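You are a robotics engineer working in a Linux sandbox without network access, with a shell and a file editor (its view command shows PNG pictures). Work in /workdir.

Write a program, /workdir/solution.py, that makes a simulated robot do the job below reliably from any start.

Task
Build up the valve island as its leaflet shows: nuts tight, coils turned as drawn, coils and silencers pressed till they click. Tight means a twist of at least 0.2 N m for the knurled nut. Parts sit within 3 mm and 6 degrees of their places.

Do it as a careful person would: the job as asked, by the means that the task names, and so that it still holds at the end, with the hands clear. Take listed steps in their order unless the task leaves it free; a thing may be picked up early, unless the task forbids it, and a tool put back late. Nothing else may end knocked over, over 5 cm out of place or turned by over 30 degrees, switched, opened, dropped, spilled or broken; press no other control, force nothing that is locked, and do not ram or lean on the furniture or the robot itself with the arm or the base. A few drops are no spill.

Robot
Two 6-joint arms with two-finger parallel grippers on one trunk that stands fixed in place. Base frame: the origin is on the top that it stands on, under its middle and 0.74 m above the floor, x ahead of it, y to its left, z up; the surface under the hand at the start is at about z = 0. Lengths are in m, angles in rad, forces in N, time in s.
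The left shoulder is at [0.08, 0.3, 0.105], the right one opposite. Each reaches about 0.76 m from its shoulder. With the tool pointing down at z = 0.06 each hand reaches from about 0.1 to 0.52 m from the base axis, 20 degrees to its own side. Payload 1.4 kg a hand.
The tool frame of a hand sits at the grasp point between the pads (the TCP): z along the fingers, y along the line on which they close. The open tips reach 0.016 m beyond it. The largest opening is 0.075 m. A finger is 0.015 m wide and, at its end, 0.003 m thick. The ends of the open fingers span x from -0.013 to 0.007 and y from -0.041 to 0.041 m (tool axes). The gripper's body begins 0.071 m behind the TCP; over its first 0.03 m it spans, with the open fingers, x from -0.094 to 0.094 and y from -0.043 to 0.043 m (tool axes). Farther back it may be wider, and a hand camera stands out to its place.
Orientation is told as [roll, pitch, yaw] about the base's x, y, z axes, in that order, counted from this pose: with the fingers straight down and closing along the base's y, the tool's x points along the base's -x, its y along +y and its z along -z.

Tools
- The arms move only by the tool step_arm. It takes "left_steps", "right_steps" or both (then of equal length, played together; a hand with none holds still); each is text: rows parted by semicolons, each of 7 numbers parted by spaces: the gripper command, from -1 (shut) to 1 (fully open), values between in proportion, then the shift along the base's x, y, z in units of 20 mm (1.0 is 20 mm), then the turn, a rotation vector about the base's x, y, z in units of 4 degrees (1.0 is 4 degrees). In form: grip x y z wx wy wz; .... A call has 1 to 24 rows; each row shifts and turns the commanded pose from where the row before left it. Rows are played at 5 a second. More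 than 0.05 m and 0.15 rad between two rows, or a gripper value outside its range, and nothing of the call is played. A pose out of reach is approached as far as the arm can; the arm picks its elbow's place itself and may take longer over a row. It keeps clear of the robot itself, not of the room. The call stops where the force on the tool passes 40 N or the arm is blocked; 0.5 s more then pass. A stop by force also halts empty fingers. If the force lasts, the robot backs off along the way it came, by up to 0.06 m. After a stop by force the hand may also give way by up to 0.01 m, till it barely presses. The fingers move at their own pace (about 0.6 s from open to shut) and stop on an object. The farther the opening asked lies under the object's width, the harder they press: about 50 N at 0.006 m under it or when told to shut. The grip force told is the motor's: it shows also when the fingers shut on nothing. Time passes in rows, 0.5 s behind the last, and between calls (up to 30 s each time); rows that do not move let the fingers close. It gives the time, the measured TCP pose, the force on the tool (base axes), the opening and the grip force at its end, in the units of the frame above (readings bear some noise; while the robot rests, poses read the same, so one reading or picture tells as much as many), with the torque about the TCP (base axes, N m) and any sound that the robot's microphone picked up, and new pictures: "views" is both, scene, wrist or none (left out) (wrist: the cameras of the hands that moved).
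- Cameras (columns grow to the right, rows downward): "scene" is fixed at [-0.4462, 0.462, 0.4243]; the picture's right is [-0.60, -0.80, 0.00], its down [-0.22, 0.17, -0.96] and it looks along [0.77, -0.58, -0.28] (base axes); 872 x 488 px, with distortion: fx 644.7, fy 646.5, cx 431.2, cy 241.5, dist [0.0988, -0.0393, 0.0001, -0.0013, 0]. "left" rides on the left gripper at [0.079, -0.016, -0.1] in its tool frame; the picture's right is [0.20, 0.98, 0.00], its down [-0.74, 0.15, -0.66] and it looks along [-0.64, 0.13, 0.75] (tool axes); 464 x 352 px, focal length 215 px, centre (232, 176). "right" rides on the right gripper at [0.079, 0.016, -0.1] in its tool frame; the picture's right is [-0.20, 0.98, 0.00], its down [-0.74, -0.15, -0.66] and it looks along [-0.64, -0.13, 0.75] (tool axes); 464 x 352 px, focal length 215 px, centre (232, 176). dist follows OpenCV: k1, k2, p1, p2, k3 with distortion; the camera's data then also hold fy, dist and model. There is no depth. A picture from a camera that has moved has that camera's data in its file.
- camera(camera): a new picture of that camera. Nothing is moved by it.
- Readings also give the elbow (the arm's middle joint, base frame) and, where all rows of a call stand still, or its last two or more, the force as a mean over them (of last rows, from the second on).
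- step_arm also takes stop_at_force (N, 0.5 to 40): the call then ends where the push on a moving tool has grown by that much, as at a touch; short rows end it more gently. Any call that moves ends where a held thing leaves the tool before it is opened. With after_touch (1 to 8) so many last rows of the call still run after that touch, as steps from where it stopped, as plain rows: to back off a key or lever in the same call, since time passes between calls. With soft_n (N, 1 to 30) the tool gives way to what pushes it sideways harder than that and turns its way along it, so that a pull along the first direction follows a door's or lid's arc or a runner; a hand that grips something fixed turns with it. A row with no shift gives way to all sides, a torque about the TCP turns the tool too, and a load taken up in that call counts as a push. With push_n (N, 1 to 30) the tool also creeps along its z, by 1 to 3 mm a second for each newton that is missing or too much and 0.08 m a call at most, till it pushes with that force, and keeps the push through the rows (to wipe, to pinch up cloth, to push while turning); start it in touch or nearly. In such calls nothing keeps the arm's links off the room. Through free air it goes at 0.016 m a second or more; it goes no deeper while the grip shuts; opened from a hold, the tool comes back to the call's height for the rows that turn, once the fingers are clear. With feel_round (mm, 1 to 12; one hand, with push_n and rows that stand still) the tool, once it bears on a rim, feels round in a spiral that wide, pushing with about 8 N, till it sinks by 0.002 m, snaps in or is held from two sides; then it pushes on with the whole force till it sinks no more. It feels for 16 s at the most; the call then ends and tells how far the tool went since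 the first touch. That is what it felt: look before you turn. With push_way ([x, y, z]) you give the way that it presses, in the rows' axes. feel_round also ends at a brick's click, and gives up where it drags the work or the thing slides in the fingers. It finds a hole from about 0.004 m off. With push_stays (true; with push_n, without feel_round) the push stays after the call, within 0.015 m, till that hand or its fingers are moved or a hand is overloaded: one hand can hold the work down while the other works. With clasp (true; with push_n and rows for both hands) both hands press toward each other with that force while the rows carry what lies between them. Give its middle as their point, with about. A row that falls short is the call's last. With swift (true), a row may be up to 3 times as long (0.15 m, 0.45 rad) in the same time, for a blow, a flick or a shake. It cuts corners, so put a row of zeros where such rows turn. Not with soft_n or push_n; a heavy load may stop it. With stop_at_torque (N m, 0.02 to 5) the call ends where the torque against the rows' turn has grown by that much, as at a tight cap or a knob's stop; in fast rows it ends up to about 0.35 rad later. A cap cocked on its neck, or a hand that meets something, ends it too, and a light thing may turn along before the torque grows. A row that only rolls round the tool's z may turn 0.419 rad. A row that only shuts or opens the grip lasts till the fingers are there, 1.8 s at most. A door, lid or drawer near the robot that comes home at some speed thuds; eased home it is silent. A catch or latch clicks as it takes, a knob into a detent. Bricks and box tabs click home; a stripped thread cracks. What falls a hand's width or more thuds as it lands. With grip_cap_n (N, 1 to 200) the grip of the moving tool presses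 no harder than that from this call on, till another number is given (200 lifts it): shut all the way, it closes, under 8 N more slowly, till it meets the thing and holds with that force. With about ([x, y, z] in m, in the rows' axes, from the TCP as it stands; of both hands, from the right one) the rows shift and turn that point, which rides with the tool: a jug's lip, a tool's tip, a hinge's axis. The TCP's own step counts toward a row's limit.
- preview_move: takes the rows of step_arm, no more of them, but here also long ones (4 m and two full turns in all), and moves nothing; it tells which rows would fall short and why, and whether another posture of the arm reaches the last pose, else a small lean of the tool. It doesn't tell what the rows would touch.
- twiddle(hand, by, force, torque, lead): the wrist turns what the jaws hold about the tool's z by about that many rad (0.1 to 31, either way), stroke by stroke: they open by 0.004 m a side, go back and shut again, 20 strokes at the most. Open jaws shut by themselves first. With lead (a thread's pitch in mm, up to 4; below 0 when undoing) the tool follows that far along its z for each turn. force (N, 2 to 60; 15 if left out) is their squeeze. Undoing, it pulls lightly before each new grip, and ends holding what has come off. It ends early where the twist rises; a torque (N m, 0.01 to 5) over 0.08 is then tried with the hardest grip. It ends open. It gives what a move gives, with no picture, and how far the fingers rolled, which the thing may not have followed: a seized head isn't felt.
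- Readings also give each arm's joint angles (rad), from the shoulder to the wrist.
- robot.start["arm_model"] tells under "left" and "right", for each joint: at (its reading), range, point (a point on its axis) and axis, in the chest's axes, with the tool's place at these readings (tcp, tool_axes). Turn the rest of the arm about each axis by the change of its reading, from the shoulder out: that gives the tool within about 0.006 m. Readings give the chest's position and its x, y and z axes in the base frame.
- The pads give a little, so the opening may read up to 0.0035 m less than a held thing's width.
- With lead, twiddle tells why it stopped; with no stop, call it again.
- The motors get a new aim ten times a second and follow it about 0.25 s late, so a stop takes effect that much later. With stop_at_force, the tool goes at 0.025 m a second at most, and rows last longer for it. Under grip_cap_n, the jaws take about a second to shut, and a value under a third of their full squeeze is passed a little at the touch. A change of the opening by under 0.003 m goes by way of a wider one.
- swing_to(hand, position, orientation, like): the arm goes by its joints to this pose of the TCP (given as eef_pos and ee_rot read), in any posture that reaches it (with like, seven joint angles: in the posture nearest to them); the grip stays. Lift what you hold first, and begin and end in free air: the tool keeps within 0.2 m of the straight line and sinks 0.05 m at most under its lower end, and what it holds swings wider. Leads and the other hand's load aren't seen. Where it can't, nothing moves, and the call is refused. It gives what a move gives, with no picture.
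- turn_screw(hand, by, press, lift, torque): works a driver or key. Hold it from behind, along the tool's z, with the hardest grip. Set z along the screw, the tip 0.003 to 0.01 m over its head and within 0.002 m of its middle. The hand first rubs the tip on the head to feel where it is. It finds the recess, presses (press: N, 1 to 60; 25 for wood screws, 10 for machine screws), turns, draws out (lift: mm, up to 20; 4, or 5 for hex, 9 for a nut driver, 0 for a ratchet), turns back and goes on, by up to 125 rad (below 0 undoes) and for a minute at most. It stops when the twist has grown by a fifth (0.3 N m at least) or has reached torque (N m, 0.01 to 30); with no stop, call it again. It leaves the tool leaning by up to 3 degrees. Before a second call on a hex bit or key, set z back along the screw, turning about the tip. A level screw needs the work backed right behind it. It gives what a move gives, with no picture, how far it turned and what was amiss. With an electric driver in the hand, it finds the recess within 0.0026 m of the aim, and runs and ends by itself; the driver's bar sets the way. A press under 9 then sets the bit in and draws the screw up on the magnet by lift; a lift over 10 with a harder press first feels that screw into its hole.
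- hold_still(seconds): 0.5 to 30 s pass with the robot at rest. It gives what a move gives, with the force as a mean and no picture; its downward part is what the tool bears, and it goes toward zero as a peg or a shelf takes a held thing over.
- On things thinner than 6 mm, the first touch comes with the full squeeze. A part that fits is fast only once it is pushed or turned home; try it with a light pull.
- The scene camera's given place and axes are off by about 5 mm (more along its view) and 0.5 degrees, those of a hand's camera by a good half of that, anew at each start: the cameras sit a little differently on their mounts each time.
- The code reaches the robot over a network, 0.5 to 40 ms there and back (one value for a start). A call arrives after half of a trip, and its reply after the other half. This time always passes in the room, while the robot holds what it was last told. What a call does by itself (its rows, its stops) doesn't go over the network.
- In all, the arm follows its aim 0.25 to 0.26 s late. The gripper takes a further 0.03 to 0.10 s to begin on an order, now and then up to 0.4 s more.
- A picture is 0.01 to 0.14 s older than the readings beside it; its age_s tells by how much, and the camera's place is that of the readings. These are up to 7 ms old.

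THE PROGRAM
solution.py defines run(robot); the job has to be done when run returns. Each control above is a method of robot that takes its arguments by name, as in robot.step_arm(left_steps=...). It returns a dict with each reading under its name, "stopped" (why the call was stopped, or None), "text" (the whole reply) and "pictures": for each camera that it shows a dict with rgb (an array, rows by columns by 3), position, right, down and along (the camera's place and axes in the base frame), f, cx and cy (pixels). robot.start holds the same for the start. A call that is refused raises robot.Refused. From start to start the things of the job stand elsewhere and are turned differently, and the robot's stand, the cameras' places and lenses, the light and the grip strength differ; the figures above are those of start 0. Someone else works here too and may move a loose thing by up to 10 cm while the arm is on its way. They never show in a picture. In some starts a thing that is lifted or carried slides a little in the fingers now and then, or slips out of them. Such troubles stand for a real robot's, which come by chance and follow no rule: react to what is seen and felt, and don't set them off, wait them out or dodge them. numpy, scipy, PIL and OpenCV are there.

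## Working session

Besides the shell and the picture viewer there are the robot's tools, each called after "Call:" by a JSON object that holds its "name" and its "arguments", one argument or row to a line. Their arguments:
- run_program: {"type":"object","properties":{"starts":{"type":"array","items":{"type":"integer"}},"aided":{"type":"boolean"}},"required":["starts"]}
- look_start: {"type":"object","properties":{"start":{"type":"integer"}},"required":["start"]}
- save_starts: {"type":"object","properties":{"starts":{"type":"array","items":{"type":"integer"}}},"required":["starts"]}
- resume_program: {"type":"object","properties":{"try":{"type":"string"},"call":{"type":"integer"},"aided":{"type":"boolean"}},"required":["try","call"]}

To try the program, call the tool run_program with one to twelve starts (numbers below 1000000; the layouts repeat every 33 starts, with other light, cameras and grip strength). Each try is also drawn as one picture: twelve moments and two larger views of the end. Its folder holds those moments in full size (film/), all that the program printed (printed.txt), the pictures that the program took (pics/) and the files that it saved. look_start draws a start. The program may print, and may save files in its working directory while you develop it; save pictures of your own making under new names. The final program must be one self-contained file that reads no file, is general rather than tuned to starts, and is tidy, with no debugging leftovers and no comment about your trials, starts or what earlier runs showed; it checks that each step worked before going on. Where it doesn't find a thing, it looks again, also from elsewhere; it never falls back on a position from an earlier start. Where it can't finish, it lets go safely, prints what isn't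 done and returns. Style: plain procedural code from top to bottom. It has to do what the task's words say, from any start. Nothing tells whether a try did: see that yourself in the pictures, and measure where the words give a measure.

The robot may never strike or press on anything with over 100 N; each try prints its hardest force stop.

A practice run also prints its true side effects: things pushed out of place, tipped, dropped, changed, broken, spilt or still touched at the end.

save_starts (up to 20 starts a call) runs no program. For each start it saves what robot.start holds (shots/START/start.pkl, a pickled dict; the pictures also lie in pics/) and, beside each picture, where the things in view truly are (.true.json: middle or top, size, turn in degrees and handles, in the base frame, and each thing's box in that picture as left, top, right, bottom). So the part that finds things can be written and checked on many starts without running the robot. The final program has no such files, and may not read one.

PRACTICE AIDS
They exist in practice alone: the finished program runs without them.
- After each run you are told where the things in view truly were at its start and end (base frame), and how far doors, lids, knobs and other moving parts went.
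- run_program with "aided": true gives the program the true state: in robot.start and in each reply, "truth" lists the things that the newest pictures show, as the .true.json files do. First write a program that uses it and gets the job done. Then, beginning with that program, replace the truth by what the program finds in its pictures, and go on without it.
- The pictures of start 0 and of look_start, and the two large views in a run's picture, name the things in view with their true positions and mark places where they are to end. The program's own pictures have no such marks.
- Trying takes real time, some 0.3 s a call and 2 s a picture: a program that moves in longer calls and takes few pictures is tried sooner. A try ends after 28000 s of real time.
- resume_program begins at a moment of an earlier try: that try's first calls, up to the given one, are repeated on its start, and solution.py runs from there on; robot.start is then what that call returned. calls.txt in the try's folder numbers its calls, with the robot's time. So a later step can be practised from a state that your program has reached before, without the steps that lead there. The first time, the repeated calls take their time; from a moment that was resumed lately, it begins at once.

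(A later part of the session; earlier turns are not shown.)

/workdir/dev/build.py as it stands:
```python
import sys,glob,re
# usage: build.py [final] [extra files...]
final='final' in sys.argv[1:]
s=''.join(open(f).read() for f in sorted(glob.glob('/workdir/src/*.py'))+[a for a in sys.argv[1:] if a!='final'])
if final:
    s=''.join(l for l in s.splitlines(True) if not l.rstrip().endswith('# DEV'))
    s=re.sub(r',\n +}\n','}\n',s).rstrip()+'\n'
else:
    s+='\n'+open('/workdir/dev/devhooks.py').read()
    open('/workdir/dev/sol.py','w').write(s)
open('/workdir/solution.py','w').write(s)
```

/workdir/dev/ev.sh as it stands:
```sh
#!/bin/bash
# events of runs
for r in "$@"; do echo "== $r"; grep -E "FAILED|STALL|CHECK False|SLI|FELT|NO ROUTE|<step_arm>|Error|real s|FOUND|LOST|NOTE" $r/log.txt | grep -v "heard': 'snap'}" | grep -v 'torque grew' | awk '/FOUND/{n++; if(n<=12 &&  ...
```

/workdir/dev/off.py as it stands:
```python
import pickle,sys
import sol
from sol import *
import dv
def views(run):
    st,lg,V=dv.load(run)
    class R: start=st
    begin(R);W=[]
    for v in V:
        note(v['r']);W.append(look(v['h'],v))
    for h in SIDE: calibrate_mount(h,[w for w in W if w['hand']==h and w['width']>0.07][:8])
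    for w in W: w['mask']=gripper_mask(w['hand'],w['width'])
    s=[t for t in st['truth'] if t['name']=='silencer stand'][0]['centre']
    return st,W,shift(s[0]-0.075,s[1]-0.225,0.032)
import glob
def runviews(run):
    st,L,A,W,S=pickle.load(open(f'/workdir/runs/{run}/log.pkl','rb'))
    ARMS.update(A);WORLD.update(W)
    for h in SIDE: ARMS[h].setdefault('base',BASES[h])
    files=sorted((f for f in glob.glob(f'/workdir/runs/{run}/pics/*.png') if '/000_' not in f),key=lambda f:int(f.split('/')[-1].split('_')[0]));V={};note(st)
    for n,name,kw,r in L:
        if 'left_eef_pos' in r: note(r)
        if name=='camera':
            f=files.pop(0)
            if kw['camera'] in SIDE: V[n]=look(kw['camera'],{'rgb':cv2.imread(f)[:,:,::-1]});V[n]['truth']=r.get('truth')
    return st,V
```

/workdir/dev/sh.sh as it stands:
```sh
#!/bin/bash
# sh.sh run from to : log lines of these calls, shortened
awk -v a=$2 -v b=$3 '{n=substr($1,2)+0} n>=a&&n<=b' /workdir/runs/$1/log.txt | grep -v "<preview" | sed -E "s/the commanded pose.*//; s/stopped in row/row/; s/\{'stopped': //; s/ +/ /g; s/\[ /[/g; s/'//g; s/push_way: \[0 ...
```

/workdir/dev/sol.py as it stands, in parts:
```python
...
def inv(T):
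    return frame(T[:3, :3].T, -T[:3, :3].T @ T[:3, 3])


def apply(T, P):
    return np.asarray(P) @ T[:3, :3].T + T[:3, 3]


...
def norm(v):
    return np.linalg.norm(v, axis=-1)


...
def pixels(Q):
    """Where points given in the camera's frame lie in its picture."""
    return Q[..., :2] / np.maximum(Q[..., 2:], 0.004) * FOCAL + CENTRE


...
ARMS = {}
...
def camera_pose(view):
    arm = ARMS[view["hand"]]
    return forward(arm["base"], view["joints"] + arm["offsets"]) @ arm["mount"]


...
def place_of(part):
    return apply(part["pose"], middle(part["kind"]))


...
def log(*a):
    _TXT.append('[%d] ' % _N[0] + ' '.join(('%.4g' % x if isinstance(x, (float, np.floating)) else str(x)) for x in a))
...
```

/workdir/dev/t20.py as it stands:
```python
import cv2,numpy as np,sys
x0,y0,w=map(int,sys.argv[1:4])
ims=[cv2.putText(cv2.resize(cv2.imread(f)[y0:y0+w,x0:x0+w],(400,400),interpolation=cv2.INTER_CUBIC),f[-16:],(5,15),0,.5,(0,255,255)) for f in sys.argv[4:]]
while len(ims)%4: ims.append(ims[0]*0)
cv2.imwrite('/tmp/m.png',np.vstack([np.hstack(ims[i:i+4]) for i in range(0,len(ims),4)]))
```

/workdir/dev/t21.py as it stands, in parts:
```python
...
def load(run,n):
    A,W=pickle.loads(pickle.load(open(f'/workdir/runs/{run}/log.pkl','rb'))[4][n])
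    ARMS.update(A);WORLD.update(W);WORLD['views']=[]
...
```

Call:
{"name": "run_program", "arguments": {
  "starts": [4,5,10,11,12,13],
  "aided": true
}}

```text
start 4: the program ran to its end; ended at 768 s after 417 calls; force stops 0; side effects: air nut on the floor; picture: runs/019_start4/film.png
truly, at the start (base frame, m): blue valve middle [0.126, -0.082, 0.026], turned 99.0 degrees; yellow valve middle [0.258, 0.134, 0.026], turned -106.0 degrees; red valve middle [0.136, 0.164, 0.026], turned -29.0 degrees; knurled nut middle [0.353, -0.304, 0.008], turned -150.0 degrees; solenoid coil middle [0.4, -0.2, 0.013], turned -43.0 degrees; knurled nut middle [0.145, -0.314, 0.008], turned 57.0 degrees; solenoid coil middle [0.177, -0.192, 0.013], turned -14.0 degrees; knurled nut middle [0.219, -0.357, 0.008], turned -6.0 degrees; solenoid coil middle [0.355, -0.421, 0.013], turned -122.0 degrees; silencer middle [0.396, 0.02, 0.022], turned -162.0 degrees; silencer stand middle [0.365, 0.155, 0.009], turned -90.0 degrees; leaflet middle [0.559, -0.056, 0.133], turned -91.0 degrees; notebook middle [0.64, 0.4, 0.007], turned -82.0 degrees
truly, at the end (base frame, m): blue valve middle [0.29, -0.02, 0.058], turned -90.0 degrees; yellow valve middle [0.29, -0.07, 0.058], turned -90.0 degrees; red valve middle [0.29, -0.12, 0.058], turned -90.0 degrees; knurled nut middle [0.298, -0.048, 0.064], turned -87.0 degrees; solenoid coil middle [0.36, -0.229, 0.013], turned -61.0 degrees; knurled nut middle [0.145, -0.314, 0.008], turned 57.0 degrees; solenoid coil middle [0.296, -0.122, 0.083], turned -86.0 degrees; silencer middle [0.354, 0.248, 0.009], turned -31.0 degrees; silencer stand middle [0.365, 0.155, 0.009], turned -90.0 degrees; notebook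 middle [0.64, 0.4, 0.007], turned -82.0 degrees; leaflet middle [0.559, -0.056, 0.133], turned -91.0 degrees

start 5: the program ran to its end; ended at 724 s after 430 calls; force stops 0; side effects: none; picture: runs/019_start5/film.png
truly, at the start (base frame, m): blue valve middle [0.299, 0.205, 0.026], turned -109.0 degrees; red valve middle [0.122, 0.089, 0.026], turned -61.0 degrees; knurled nut middle [0.187, -0.223, 0.008], turned 78.0 degrees; solenoid coil middle [0.24, -0.353, 0.013], turned -173.0 degrees; knurled nut middle [0.442, -0.287, 0.008], turned 107.0 degrees; solenoid coil middle [0.126, -0.11, 0.013], turned 13.0 degrees; knurled nut middle [0.353, -0.324, 0.008], turned 153.0 degrees; solenoid coil middle [0.269, -0.521, 0.013], turned 30.0 degrees; silencer middle [0.371, -0.031, 0.022], turned -173.0 degrees; silencer middle [0.186, -0.129, 0.022], turned -21.0 degrees; silencer stand middle [0.365, 0.105, 0.009], turned -90.0 degrees; notebook middle [0.64, 0.35, 0.007], turned -82.0 degrees; leaflet middle [0.604, -0.053, 0.133], turned -92.0 degrees
truly, at the end (base frame, m): blue valve middle [0.29, -0.069, 0.058], turned -89.0 degrees; yellow valve middle [0.29, -0.12, 0.058], turned -91.0 degrees; red valve middle [0.29, -0.17, 0.058], turned -90.0 degrees; knurled nut middle [0.253, -0.142, 0.045], turned -2.0 degrees; solenoid coil middle [0.33, -0.144, 0.073], turned -96.0 degrees; knurled nut middle [0.276, -0.17, 0.075], turned -25.0 degrees; solenoid coil middle [0.119, 0.076, 0.013], turned -54.0 degrees; knurled nut middle [0.287, -0.094, 0.068], turned -110.0 degrees; solenoid coil middle [0.34, -0.296, 0.014], turned 20.0 degrees; silencer middle [0.29, -0.037, 0.054], turned 19.0 degrees; silencer middle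 [0.332, -0.272, 0.009], turned -120.0 degrees; silencer stand middle [0.365, 0.105, 0.009], turned -90.0 degrees; leaflet middle [0.604, -0.053, 0.133], turned -92.0 degrees; notebook middle [0.64, 0.35, 0.007], turned -82.0 degrees

start 10: the program ran to its end; ended at 724 s after 406 calls; force stops 0; side effects: none; picture: runs/019_start10/film.png
truly, at the start (base frame, m): blue valve middle [0.238, 0.099, 0.026], turned 111.0 degrees; yellow valve middle [0.319, 0.24, 0.026], turned 159.0 degrees; red valve middle [0.419, -0.032, 0.026], turned 151.0 degrees; knurled nut middle [0.174, -0.161, 0.008], turned 78.0 degrees; solenoid coil middle [0.406, -0.242, 0.013], turned 79.0 degrees; knurled nut middle [0.41, -0.333, 0.008], turned -59.0 degrees; solenoid coil middle [0.103, -0.467, 0.013], turned 165.0 degrees; knurled nut middle [0.158, -0.238, 0.008], turned 111.0 degrees; solenoid coil middle [0.201, -0.435, 0.013], turned 145.0 degrees; silencer middle [0.411, -0.126, 0.022], turned 172.0 degrees; silencer middle [0.191, 0.027, 0.022], turned 98.0 degrees; silencer stand middle [0.365, 0.105, 0.009], turned -90.0 degrees; notebook middle [0.64, 0.35, 0.007], turned -82.0 degrees; leaflet middle [0.616, -0.134, 0.133], turned -99.0 degrees
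truly, at the end (base frame, m): blue valve middle [0.29, -0.07, 0.058], turned -90.0 degrees; yellow valve middle [0.29, -0.12, 0.058], turned -91.0 degrees; red valve middle [0.29, -0.17, 0.058], turned -90.0 degrees; knurled nut middle [0.303, -0.096, 0.045], turned 175.0 degrees; solenoid coil middle [0.263, -0.343, 0.013], turned -144.0 degrees; knurled nut middle [0.249, -0.092, 0.045], turned -10.0 degrees; knurled nut middle [0.257, -0.182, 0.068], turned 94.0 degrees; solenoid coil middle [0.504, -0.072, 0.013], turned -143.0 degrees; silencer middle [0.281, -0.324, 0.009], turned 45.0 degrees; silencer middle [0.283, -0.034, 0.054], turned -88.0 degrees; silencer stand middle [0.365, 0.105, 0.009], turned -90.0 degrees; leaflet middle [0.616, -0.134, 0.133], turned -99.0 degrees; notebook middle [0.64, 0.35, 0.007], turned -82.0 degrees

start 11: the program ran to its end; ended at 782 s after 472 calls; force stops 0; side effects: none; picture: runs/019_start11/film.png
truly, at the start (base frame, m): blue valve middle [0.417, -0.053, 0.026], turned -142.0 degrees; yellow valve middle [0.266, 0.22, 0.026], turned -60.0 degrees; red valve middle [0.117, -0.031, 0.026], turned 48.0 degrees; knurled nut middle [0.396, -0.196, 0.008], turned 85.0 degrees; solenoid coil middle [0.299, -0.222, 0.013], turned 112.0 degrees; knurled nut middle [0.188, -0.398, 0.008], turned -76.0 degrees; solenoid coil middle [0.183, -0.177, 0.013], turned -84.0 degrees; knurled nut middle [0.427, -0.287, 0.008], turned -21.0 degrees; solenoid coil middle [0.47, -0.184, 0.013], turned -78.0 degrees; silencer middle [0.415, 0.125, 0.022], turned -7.0 degrees; silencer middle [0.303, 0.323, 0.022], turned -1.0 degrees; silencer stand middle [0.365, 0.205, 0.009], turned -90.0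 degrees; leaflet middle [0.586, 0.094, 0.133], turned -87.0 degrees; notebook middle [0.64, 0.45, 0.007], turned -82.0 degrees
truly, at the end (base frame, m): blue valve middle [0.29, 0.031, 0.058], turned -89.0 degrees; yellow valve middle [0.29, -0.021, 0.058], turned -93.0 degrees; red valve middle [0.29, -0.07, 0.058], turned -90.0 degrees; solenoid coil middle [0.348, -0.057, 0.051], turned -76.0 degrees; knurled nut middle [0.263, -0.101, 0.04], turned -105.0 degrees; solenoid coil middle [0.316, 0.006, 0.069], turned -89.0 degrees; knurled nut middle [0.276, -0.02, 0.076], turned 37.0 degrees; solenoid coil middle [0.376, -0.065, 0.014], turned -81.0 degrees; silencer middle [0.423, -0.101, 0.009], turned 79.0 degrees; silencer middle [0.216, 0.127, 0.009], turned -134.0 degrees; silencer stand middle [0.365, 0.205, 0.009], turned -90.0 degrees; leaflet middle [0.586, 0.094, 0.133], turned -87.0 degrees

start 12: the program ran to its end; ended at 799 s after 488 calls; force stops 0; side effects: none; picture: runs/019_start12/film.png
truly, at the start (base frame, m): blue valve middle [0.119, 0.585, 0.026], turned -168.0 degrees; yellow valve middle [0.312, 0.642, 0.026], turned 9.0 degrees; red valve middle [0.196, 0.487, 0.026], turned -153.0 degrees; knurled nut middle [0.199, 0.081, 0.008], turned 176.0 degrees; solenoid coil middle [0.311, 0.006, 0.013], turned 158.0 degrees; knurled nut middle [0.203, -0.079, 0.008], turned -29.0 degrees; solenoid coil middle [0.392, 0.12, 0.013], turned -111.0 degrees; knurled nut middle [0.412, 0.302, 0.008], turned 131.0 degrees; solenoid coil middle [0.392, -0.06, 0.013], turned -129.0 degrees; silencer middle [0.293, 0.498, 0.022], turned 121.0 degrees; silencer middle [0.191, 0.369, 0.022], turned -113.0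 degrees; leaflet middle [0.603, 0.186, 0.133], turned -79.0 degrees; silencer stand middle [0.365, 0.505, 0.009], turned -90.0 degrees
truly, at the end (base frame, m): blue valve middle [0.29, 0.331, 0.058], turned -89.0 degrees; yellow valve middle [0.29, 0.28, 0.058], turned -90.0 degrees; red valve middle [0.29, 0.231, 0.058], turned -89.0 degrees; knurled nut middle [0.351, 0.169, 0.013], turned 55.0 degrees; solenoid coil middle [0.371, 0.228, 0.013], turned 140.0 degrees; knurled nut middle [0.276, 0.206, 0.045], turned -179.0 degrees; solenoid coil middle [0.446, 0.289, 0.013], turned 88.0 degrees; knurled nut middle [0.283, 0.308, 0.045], turned 0.0 degrees; solenoid coil middle [0.418, 0.117, 0.013], turned -25.0 degrees; silencer middle [0.29, 0.374, 0.043], turned -10.0 degrees; silencer middle [0.239, 0.046, 0.009], turned 78.0 degrees; leaflet middle [0.603, 0.186, 0.133], turned -79.0 degrees; silencer stand middle [0.365, 0.505, 0.009], turned -90.0 degrees

start 13: the program ran to its end; ended at 970 s after 567 calls; force stops 0; side effects: none; picture: runs/019_start13/film.png
truly, at the start (base frame, m): blue valve middle [0.501, 0.189, 0.026], turned 66.0 degrees; yellow valve middle [0.237, 0.223, 0.026], turned -83.0 degrees; red valve middle [0.232, 0.092, 0.026], turned 136.0 degrees; knurled nut middle [0.196, -0.182, 0.008], turned 101.0 degrees; solenoid coil middle [0.396, -0.142, 0.013], turned -73.0 degrees; solenoid coil middle [0.3, -0.56, 0.013], turned 2.0 degrees; knurled nut middle [0.137, -0.09, 0.008], turned -180.0 degrees; solenoid coil middle [0.332, -0.415, 0.013], turned 177.0 degrees; silencer middle [0.133, -0.166, 0.022], turned -162.0 degrees; silencer middle [0.446, -0.031, 0.022], turned 48.0 degrees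; leaflet middle [0.594, -0.187, 0.133], turned -91.0 degrees; silencer stand middle [0.365, 0.105, 0.009], turned -90.0 degrees; notebook middle [0.64, 0.35, 0.007], turned -82.0 degrees
truly, at the end (base frame, m): blue valve middle [0.29, -0.07, 0.058], turned -90.0 degrees; yellow valve middle [0.29, -0.12, 0.058], turned -90.0 degrees; red valve middle [0.29, -0.17, 0.058], turned -90.0 degrees; knurled nut middle [0.191, -0.175, 0.013], turned -121.0 degrees; solenoid coil middle [0.396, -0.142, 0.013], turned -73.0 degrees; knurled nut middle [0.276, -0.07, 0.076], turned -68.0 degrees; solenoid coil middle [0.326, -0.119, 0.074], turned -79.0 degrees; knurled nut middle [0.072, 0.012, 0.008], turned 45.0 degrees; solenoid coil middle [0.363, -0.141, 0.042], turned -120.0 degrees; silencer middle [0.324, -0.219, 0.041], turned 96.0 degrees; silencer middle [0.292, -0.044, 0.054], turned -111.0 degrees; silencer stand middle [0.365, 0.105, 0.009], turned -90.0 degrees; leaflet middle [0.594, -0.187, 0.133], turned -91.0 degrees; notebook middle [0.64, 0.35, 0.007], turned -82.0 degrees
```

```bash
cd /workdir && N=40 dev/ev.sh runs/019* | grep -v "NOTE SAMPLE" | cut -c1-120 | grep -v INJECTED; cd dev; cat > t23.py <<'E'
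from off import *
import re,glob,sys
def samples(run):
    st,V=runviews(run);S=pickle.load(open(f'/workdir/runs/{run}/log.pkl','rb'))[4];out=[];ns=[];mode=''
    for l in open(f'/workdir/runs/{run}/log.txt'):
        if not l.startswith('['): continue
        n=int(l.split(']')[0][1:])
        if 'INJECTED' in l: mode=' '.join(l.split()[4:6])
        if ' DATA ' in l and n in V: ns.append(n)
        if 'NOTE SAMPLE' in l:
            A,W=pickle.loads(S[n]);j=int(l.split()[-1]);part=W['parts'][j]
            T={tuple(t['centre']):t for k in ns for t in V[k]['truth'] if t['name'].endswith(part['kind']) and (part['kind']!='valve' or t['name'].startswith(part['colour']))}
            others=[place_of(p) for p in W['parts'] if p['state']=='loose' and p['kind']==part['kind']]+[np.array(o['truth']['centre']) for o in out if o['truth'] and o['kind']==part['kind']]
            T=[t for t in T.values() if all(norm(t['centre']-o)>.012 for o in others)]
            t=min(T,key=lambda t:norm(t['centre']-place_of(part)),default=None)
            out.append(dict(run=run,n=n,A=A,W=W,j=j,kind=part['kind'],mode=mode,truth=t,views=[{k:V[m][k] for k in('rgb','hand','joints','width','mask')} for m in sorted(set(ns))]));ns=[];mode='real'
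    return out
if __name__=='__main__':
    D=[s for r in sorted(glob.glob('/workdir/runs/%s_*'%sys.argv[1])) for s in samples(r.split('/')[-1])]
    pickle.dump(D,open('drops%s.pkl'%sys.argv[1],'wb'))
    for i,s in enumerate(D):
        t=s['truth'];print(i,s['run'],s['kind'],s['mode'],len(s['views']),t and ((apply(inv(s['W']['manifold']),t['centre'])*1e3).round(),t['tilt']))
E
python3 t23.py 019
```

```text
== runs/019_start10
[165]    <step_arm> {'left hand out of reach, approached as far as the arm can': 'row 7 (row 7: the arm would meet the o
[165]   PUT FAILED
[167]    <step_arm> {'stopped': 'stopped in row 17 (left hand): the held thing left the tool; the commanded pose is now 
[167]   SLIPPED [430.95 -18.44  93.01]
[174] FOUND red valve [389.8  -48.66  27.13] tilt 0.1034 6.368 0.8764
[215]   SLID
[216]   SLIPPED [282.45 -70.08  99.07]
[219]   PUT FAILED
[245]   SLID
[248]   SLIPPED [ 275.7  -116.4    96.98]
[251]   PUT FAILED
[275]   SLIPPED [ 277.97 -170.3   118.46]
[276]   PUT FAILED
[301]   SLIPPED [320.56 -71.11 119.44]
[304]   PUT FAILED
[328]   SLIPPED [ 320.07 -120.56  119.73]
[331]   PUT FAILED
[352]   SLIPPED [ 326.62 -180.88  133.51]
[353]   PUT FAILED
[375]   SLIPPED [294.68 -27.59  98.33]
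[376]   PUT FAILED
[397]   SLIPPED [ 290.8  -211.83  100.1 ]
[398]   PUT FAILED
[406] real s 392.3 cpu 57.22
== runs/019_start11
[208]   SLIPPED [279.46  27.46 122.25]
[209]   PUT FAILED
[235]   SLID
[239]   SLID
[267]   SLIPPED [275.49 -68.84 122.68]
[268]   PUT FAILED
[291]   SLIPPED [314.24  28.35 115.71]
[294]   PUT FAILED
[315]    <step_arm> {'heard': 'thud'}
[315]   SLIPPED [330.03 -31.45 131.29]
[316]   PUT FAILED
[340]   SLIPPED [325.12 -72.63 107.44]
[343]   PUT FAILED
[365]   SLIPPED [285.95  70.75  76.89]
[368]   PUT FAILED
[391]   SLID
[401]   STALL [ 0.6 -1.7  7.9 -0.2  0.1  0.3] [-1.89 -0.4   2.9 ]
[409]    <step_arm> {'stopped': "stopped in row 8 (left hand): the force on the tool changed by as much as was asked; th
[410]   STALL [-1.1  0.9 11.2  0.2  0.8 -0.4] [ 0.13  0.03 -0.2 ]
[420]   STALL [ 0.5  0.1  5.4  0.7  0.1 -0.6] [-3.41 -0.72  5.24]
[434]   STALL [ 0.7  0.3  5.5  0.7  0.8 -0.3] [-3.32 -0.71  5.09]
[438]   PUT FAILED
[460]   SLIPPED [ 288.97 -112.12   75.33]
[463]   PUT FAILED
[472] real s 415 cpu 70.19
== runs/019_start12
[322]   SLIPPED [324.47 263.35 132.84]
[323]   PUT FAILED
[345]   SLIPPED [316.49 231.11 137.8 ]
[346]   PUT FAILED
[370]   SLID
[372]   SLID
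[374]   SLID
[376]   SLID
[381]   SLID
[381]   STALL [ 6.5  0.9 -3.2  1.  -8.9  0.1] [-8.29 -1.56 15.93]
[386]   SLID
[388]   SLID
[395]    <step_arm> {'stopped': "stopped in row 7 (left hand): the force on the tool changed by as much as was asked; th
[396]   STALL [-0.7  0.5  6.7  0.1 -1.6 -0.1] [-2.29 -0.43  4.48]
[401]   SLID
[403]   SLID
[408]    <step_arm> {'stopped': "stopped in row 7 (left hand): the force on the tool changed by as much as was asked; th
[409]    <step_arm> {'the left tool went since the first touch': [-0.0003, -0.001, 0.0]}
[409]   FELT [ 0.7  0.2  6.3  0.2 -0.7 -0.2] 
[410]    <step_arm> {'stopped': "stopped in row 4 (left hand): the force on the tool changed by as much as was asked; th
[411]   STALL [-1.3  0.3  7.7  0.3 -0.2 -0.2] [-1.74 -0.33  3.42]
[416]   SLID
[422]   SLID
[425]    <step_arm> {'stopped': "stopped in row 7 (left hand): the force on the tool changed by as much as was asked; th
[426]   STALL [ 0.7  0.   6.5 -0.1 -0.3  0.1] [-2.38 -0.45  4.7 ]
[430]   PUT FAILED
[432]   SLID
[455]   SLID
[479]   SLIPPED [291.85 190.55  96.97]
[480]   PUT FAILED
[488] real s 441.2 cpu 70.26
== runs/019_start13
[229]   SLID
[233]   SLID
[273]   SLIPPED [ 258.28 -112.5   121.02]
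[274]   PUT FAILED
[310]   SLIPPED [ 268.75 -173.24  117.55]
[311]   PUT FAILED
[333]   SLIPPED [335.97 -99.8  131.22]
[334]   PUT FAILED
[347]   PICK FAILED
[464]   SLIPPED [ 321.1  -119.59  110.03]
[467]   PUT FAILED
[481]   PICK FAILED
[485] FOUND yellow silencer [  85.88 -146.13    8.7 ] tilt 94.91 1.115 0.65
[501]   SLIPPED [289.15 -30.26 118.93]
[502]   PUT FAILED
[558]   SLIPPED [ 290.6  -212.77   95.47]
[559]   PUT FAILED
[567] real s 506.1 cpu 86.19
== runs/019_start4
[194]   SLIPPED [277.96 -26.1  129.1 ]
[195]   PUT FAILED
[217]    <step_arm> {'heard': 'thud, thud, thud'}
[217]   SLIPPED [290.59 -99.24 119.21]
[218]   PUT FAILED
[246]   SLIPPED [317.51 -20.75 134.71]
[247]   PUT FAILED
[268]    <step_arm> {'stopped': 'stopped in row 7 (right hand): the held thing left the tool; the commanded pose is now 
[268]   SLIPPED [ 365.33 -157.5   125.52]
[269]   PUT FAILED
[294]   SLIPPED [ 327.21 -122.09  133.36]
[295]   PUT FAILED
[309]   PICK FAILED
[313] FOUND yellow silencer [361.48  74.28   8.26] tilt 94.95 4.038 0.8734
[323]   PICK FAILED
[327] FOUND yellow silencer [359.98  73.72   8.6 ] tilt 94.86 2.514 0.7324
[335]   PICK FAILED
[340] FOUND yellow silencer [359.61  71.8    8.91] tilt 94.87 2.519 0.7361
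[349]   PICK FAILED
[353] FOUND yellow silencer [357.77  75.53   8.68] tilt 94.88 1.61 0.7069
[364]   PICK FAILED
[368] FOUND yellow silencer [361.2   73.04   8.14] tilt 94.98 3.185 0.7857
[377]   PICK FAILED
[382] FOUND yellow silencer [360.25  71.96   8.68] tilt 94.88 3.019 0.7632
[391]   PICK FAILED
[395] FOUND yellow silencer [359.66  73.72   8.52] tilt 94.87 2.768 0.7717
[417] real s 396.6 cpu 76.49
== runs/019_start5
[207]   PUT FAILED
[233]   SLIPPED [ 278.29 -120.8   118.25]
[234]   PUT FAILED
[254]   SLID
[256]   SLID
[257]    <step_arm> {'stopped': 'stopped in row 1 (right hand): the held thing left the tool; the commanded pose is now 
[257]   SLIPPED [ 273.27 -168.96  105.23]
[260]   PUT FAILED
[281]   SLIPPED [294.25 -68.76 134.87]
[282]   PUT FAILED
[303]   SLIPPED [ 319.99 -120.44  136.69]
[304]   PUT FAILED
[325]   SLIPPED [ 331.51 -184.28  134.04]
[326]   PUT FAILED
[342]   PICK FAILED
[346] FOUND yellow silencer [ 185.12 -116.27    8.75] tilt 94.88 1.031 0.6857
[360]   SLIPPED [292.23 -28.5   98.76]
[361]   PUT FAILED
[382]   PICK FAILED
[386] FOUND yellow silencer [ 193.75 -126.06   21.78] tilt 0.04739 1.968 0.7324
[398]   PICK FAILED
[402] FOUND yellow silencer [ 190.52 -129.3    21.69] tilt 0.05071 1.801 0.7444
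[421]   SLIPPED [ 291.13 -214.05   97.47]
[422]   PUT FAILED
[430] real s 390.8 cpu 60.36
0 019_start10 nut seat 0 4 (array([ 9., 24., 13.]), 90)
1 019_start10 nut seat 0 4 (array([-45.,  28.,  13.]), 90)
2 019_start10 nut end 1 4 (array([-36., -62.,  36.]), 0)
3 019_start10 coil seat 0 4 (array([-92., 308., -18.]), 90)
4 019_start10 coil seat 0 4 (array([210.,  49., -19.]), 0)
5 019_start10 coil end 4 4 (array([ -30., -223.,  -19.]), 0)
6 019_start10 silencer end 2 4 (array([-11.,  86.,  22.]), 0)
7 019_start10 silencer end 2 4 (array([ -12., -204.,  -23.]), 96)
8 019_start11 nut end 2 4 (array([14., 29., 31.]), 43)
9 019_start11 nut end 2 4 (array([-15.,   2.,  44.]), 0)
10 019_start11 coil seat 0 4 (array([26., 27., 37.]), 24)
11 019_start11 coil end 3 4 (array([ 85., -44., -18.]), 90)
12 019_start11 coil seat 0 4 (array([ 57., -36.,  19.]), 79)
13 019_start11 silencer seat 0 4 (array([-74., 149., -23.]), 97)
14 019_start11 silencer seat 0 4 (array([132., -80., -23.]), 97)
15 019_start12 nut end 2 4 (array([32., 25., 13.]), 90)
16 019_start12 nut end 4 4 (array([-8., 27., 13.]), 90)
17 019_start12 nut end 1 4 (array([ -8., -75.,  13.]), 90)
18 019_start12 coil seat 0 4 (array([156.,   6., -19.]), 180)
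19 019_start12 coil end 4 4 (array([ 78., -53., -19.]), 180)
20 019_start12 coil end 2 4 (array([ 126., -164.,  -19.]), 0)
21 019_start12 silencer end 1 4 (array([ -53., -235.,  -23.]), 97)
22 019_start13 nut end 4 4 (array([-17.,  50.,  44.]), 0)
23 019_start13 nut end 3 4 (array([-102.,  -55.,  -19.]), 90)
24 019_start13 coil end 4 4 (array([ 70., -21.,  10.]), 10)
25 019_start13 coil seat 0 4 (array([33.,  1., 42.]), 0)
26 019_start13 silencer end 4 4 (array([-1., 76., 22.]), 0)
27 019_start13 silencer end 2 4 (array([ 31., -99.,   9.]), 97)
28 019_start4 nut end 3 4 (array([ 5., 23., 32.]), 43)
29 019_start4 nut end 4 4 (array([ -762., -2087.,  -759.]), 90)
30 019_start4 coil end 2 4 (array([129., 166., -19.]), 180)
31 019_start4 coil real 4 (array([  67., -158.,  -19.]), 0)
32 019_start4 coil end 1 4 (array([  6., -51.,  52.]), 85)
33 019_start5 nut seat 0 4 (array([-5., 27., 37.]), 113)
34 019_start5 nut end 2 4 (array([-40., -20.,  13.]), 90)
35 019_start5 nut seat 0 4 (array([-18., -48.,  43.]), 0)
36 019_start5 coil end 4 4 (array([-172.,  199.,  -19.]), 0)
37 019_start5 coil end 1 4 (array([ 37., -23.,  41.]), 0)
38 019_start5 coil end 3 4 (array([  45., -174.,  -18.]), 90)
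39 019_start5 silencer end 2 4 (array([-2., 84., 22.]), 0)
40 019_start5 silencer end 1 4 (array([  37., -151.,  -23.]), 97)
```

```bash
cd /workdir && W=150 dev/sh.sh 019_start4 303 336 | grep -vE "play \w+ ([0-9][0-9]|[5-9]) \{\}" ; echo; W=150 dev/sh.sh 019_start5 370 398 | grep -vE "play \w+ ([0-9][0-9]|[5-9]) \{\}"; echo;  W=260 dev/sh.sh 019_start10 156 166 | grep -v again
```

```text
[303] DATA 3
[303] NOTE SAMPLE coil 6
[303] MOVE silencer left cost 4.345 last True from [399.68 21.52 21.42] to [292.69 22.72 20.51] w 0.034 lean -0.06848
[306] play left 4 {} lag [1.2 0.8 0.9 -0.1 0. -0.2] F [-4. 2.9 -1.8] T [0.02 -0.05 -0.03] w 0.0339 0
[307] again silencer [-1.6 0.8 0.4 0. 0.1 0. ] dz -0.1134 score 0.05495 seen 1
[308] play left 1 {} lag [-0.2 -0.1 -0. 0. -0. -0. ] F [-0.5 0.8 0.1] T [0.02 0.01 -0.01] w 0.0339 0.1
[309] play left 1 {} lag [-0.3 -0.1 -0.1 0. -0. -0. ] F [-0.2 0. 0.5] T [0.02 0. -0.02] w 0.0339 0
[309] PICK FAILED
[313] FOUND yellow silencer [361.48 74.28 8.26] tilt 94.95 4.038 0.8734
[313] MOVE silencer left cost 13.26 last True from [361.48 74.28 8.26] to [292.69 22.72 20.51] w 0.028 lean -39.95
[315] again silencer [-0.6 -0.1 -2. 1. 0. -0.1] dz -1.054 score 0.8317 seen 1
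[316] play left 6 {stop_at_force: 18} lag [-0.3 -0.2 0.8 -0.2 -0.2 -0.1] F [-1. 0.3 -0.3] T [0.02 0.05 0.03] w 0.0283 0
[317] again silencer [0.5 0.1 1.8 0.5 -0. -0.1] dz -0.7277 score 0.7792 seen 1
[318] play left 4 {stop_at_force: 18} lag [0.6 0.1 1.8 -0.1 -0.2 -0.1] F [-0.5 0. 0.8] T [0. 0.01 0.01] w 0.0283 0.1
[319] again silencer [-0.1 1.2 3.3 3.1 -0. -0.4] dz -1.116 score 0.8788 seen 1
[320] play left 1 {stop_at_force: 18} lag [-0.3 0.4 0.5 -0.3 -0.1 0.2] F [3.9 -0.7 -0.1] T [-0.05 -0.01 0.02] w 0.0283 0.1
[321] again silencer [0.4 -1.3 -1.1 -4.4 0.1 -0. ] dz -0.6438 score 0.9474 seen 1
[322] play left 4 {} lag [-0.8 -0. -0.2 0. 0. 0.1] F [-1.5 -0.2 -1.1] T [0.03 -0.03 0.02] w 0.0283 0.1
[323] play left 3 {} lag [-1.8 -0.9 -1.7 0. -0. 0.1] F [0.3 0.3 -0.9] T [0.01 -0.01 -0.04] w 0.0283 0
[323] PICK FAILED
[327] FOUND yellow silencer [359.98 73.72 8.6 ] tilt 94.86 2.514 0.7324
[327] MOVE silencer left cost 13.74 last True from [359.98 73.72 8.6 ] to [292.69 22.72 20.51] w 0.028 lean -44.86
[329] again silencer [-1.5 0.7 -0.2 1. -0.2 -0.1] dz -1.816 score 0.8269 seen 1
[330] play left 6 {stop_at_force: 18} lag [0.1 0.1 -0.9 0.1 -0.1 -0.1] F [0.6 -0.8 0.3] T [0.07 0. -0.02] w 0.0283 0
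[331] again silencer [1.2 0.5 2.2 0.2 0. -0.1] dz -0.7785 score 0.8605 seen 1
[332] play left 3 {stop_at_force: 18} lag [-1. -0.6 -0.1 -0. -0.1 -0.2] F [-0.1 -0.4 0.6] T [0.01 0. 0. ] w 0.0283 0
[333] again silencer [0. -0. -0. -0. 0. 0.] dz -0.7785 score 0 seen 0
[334] play left 4 {} lag [-2. 0.7 -2.3 -0.2 -0.1 -0.1] F [-0.6 0.5 -1.2] T [0. -0.01 -0.03] w 0.0283 0.1
[335] play left 3 {} lag [0.3 -0.5 0.5 -0.1 -0.1 -0. ] F [2.3 -0.9 -1.1] T [-0.02 -0.01 -0.02] w 0.0283 0
[335] PICK FAILED

[373] play right 1 {} lag [-0. -0.3 -0.1 -0. -0.1 0.1] F [-1.1 -0.5 -0.5] T [0.01 0. -0.02] w 0.0276 0.1
[378] MOVE silencer right cost 12.18 last True from [185.12 -116.27 8.75] to [294.28 -215.4 20.51] w 0.028 lean 34.88
[380] again silencer [-0.3 0.2 -0.3 -1.6 0. -0.1] dz 0.1267 score 0.2366 seen 1
[381] play right 1 {} lag [0. 0. -0.1 0. 0. 0. ] F [0.6 0.1 0.9] T [-0.03 -0.01 -0.01] w 0.0276 0
[382] play right 2 {} lag [0. 0.2 -1.3 -0. 0.2 0.1] F [0.1 0.4 -1.3] T [0.02 0.01 -0.01] w 0.0276 0
[382] PICK FAILED
[386] FOUND yellow silencer [193.75 -126.06 21.78] tilt 0.04739 1.968 0.7324
[387] play right 1 {} lag [0.3 0.4 -0. 0.2 0.1 0.2] F [-0.6 0.2 1.2] T [-0.01 -0.01 0. ] w 0.0345 0
[394] MOVE silencer right cost 4.215 last True from [193.75 -126.06 21.78] to [294.28 -215.4 20.51] w 0.034 lean -0.02415
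[396] again silencer [-2.2 4.2 -0.1 -0.1 -0. 0. ] dz -0.1764 score 0.5233 seen 1
[397] play right 1 {} lag [0.3 -0.1 -0.2 0. 0. -0.1] F [-0.4 -1. -1.2] T [0.03 -0.02 -0.02] w 0.0345 0
[398] play right 1 {} lag [0.1 -0. -0.1 -0. 0. -0.1] F [-0.6 -0.7 -0.2] T [0.01 0. -0.02] w 0.0345 0
[398] PICK FAILED

[156] play left 4 {stop_at_force: 18} lag [0. -0.4 0.4 -0.1 0.1 -0.1] F [-5.5 2.6 0.7] T [0.04 -0.06 0. ] w 0.0458 0.1
[158] play left 1 {grip_cap_n: 200} lag [-0.2 -0.9 0.6 -0.1 0.2 -0.1] F [2.6 -1.3 3.2] T [0.19 -0.09 0.01] w 0.0278 53.8
[159] play left 4 {} lag [2.1 0.3 -1.9 0.2 -0.5 0.1] F [1.6 -0.5 -1.4] T [-0.05 0.01 0.01] w 0.0278 53.7
[160] play left 3 {} lag [2.5 0.9 -1.8 0. -0.5 0.1] F [0.5 0.3 -2.3] T [-0.01 0. -0.04] w 0.0278 54.3
[161] play left 24 {} lag [-0.1 -2. 0.3 -0.6 1.1 0.3] F [0.2 -0.4 -1.9] T [-0.03 0.01 -0.03] w 0.0278 53.9
[162] play left 24 {} lag [0.9 -1.6 -0.3 -1.5 0.2 -0.2] F [0.4 2.4 -4.4] T [-0.04 0. 0. ] w 0.0278 54.1
[163] <step_arm> {left hand out of reach, approached as far as the arm can: row 12 (row 12: the arm would meet the other arm; short by 0.005 m and 0.017 rad)}
[163] play left 13 {} lag [-9.8 5. 26.2 4.3 -2.5 3.5] F [-0.2 7. -4.4] T [-0.05 -0.01 0.05] w 0.0278 53.6
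[164] play left 24 {} lag [-0.7 -1.4 1.6 -0.3 0.3 -0.2] F [0.6 -0.8 1.5] T [0.03 0.03 0. ] w 0.0278 53.3
[165] <step_arm> {left hand out of reach, approached as far as the arm can: row 7 (row 7: the arm would meet the other arm; short by 0.026 m and 0.052 rad)}
[165] play left 7 {} lag [-17.8 -2.7 22.4 2. 1.3 1.3] F [-0.5 3.6 -2.2] T [-0.02 0.03 -0.02] w 0.0278 54.5
[165] PUT FAILED
[166] play left 24 {} lag [2.1 1.9 0.4 0.8 1.1 0.2] F [4.6 -4.7 0.9] T [0.05 -0.04 -0.01] w 0.0278 54.3
```

```bash
cd /workdir && ls runs/019_start4/v03[0-3]* runs/019_start5/v03[7-9]* | tr '\n' ' '; python3 dev/t20.py 260 100 400 $(ls runs/019_start4/v03[0-3]*_again.jpg | head -6) $(ls runs/019_start5/v03[7-9]*_again.jpg | head -6)
```

```text
runs/019_start4/v0307_again.jpg runs/019_start4/v0315_again.jpg runs/019_start4/v0317_again.jpg runs/019_start4/v0319_again.jpg runs/019_start4/v0321_again.jpg runs/019_start4/v0329_again.jpg runs/019_start4/v0331_again.jpg runs/019_start4/v0333_again.jpg runs/019_start5/v0380_again.jpg runs/019_start5/v0396_again.jpg 
```

View /tmp/m.png

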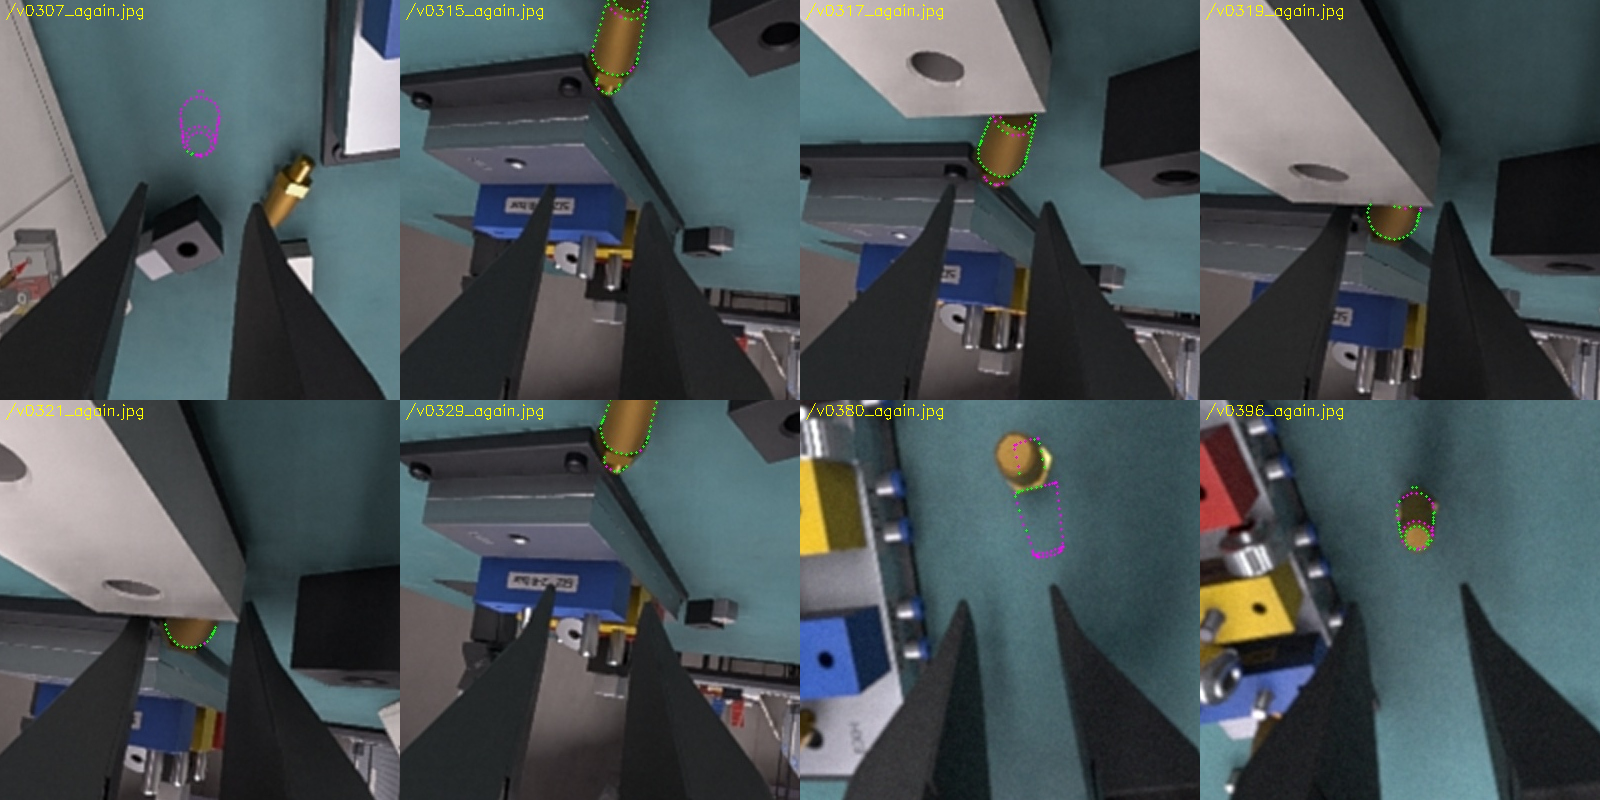

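```bash
cd /workdir/dev
cat > t24.py <<'E'
from off import *
import sys
D=pickle.load(open('drops019.pkl','rb'));R=[]
for i in map(int,sys.argv[1:]):
    s=D[i];ARMS.update(s['A']);ims=[]
    for v in s['views']:
        uv=pixels(apply(inv(camera_pose(v)),np.array(s['truth']['centre'])))
        ims.append(cv2.resize(cv2.getRectSubPix(v['rgb'][:,:,::-1].copy(),(100,100),tuple(map(float,uv))),None,fx=2,fy=2,interpolation=cv2.INTER_CUBIC))
    R.append(cv2.putText(np.hstack(ims),str(i),(5,15),0,.6,(0,255,0),2))
cv2.imwrite('/tmp/m.png',np.vstack([np.hstack(R[i:i+2]) for i in range(0,len(R),2)]))
E
python3 t24.py 0 1 2 8 9 10 12 17 24 25 27 32 33 37
```

```text
(no output)
```

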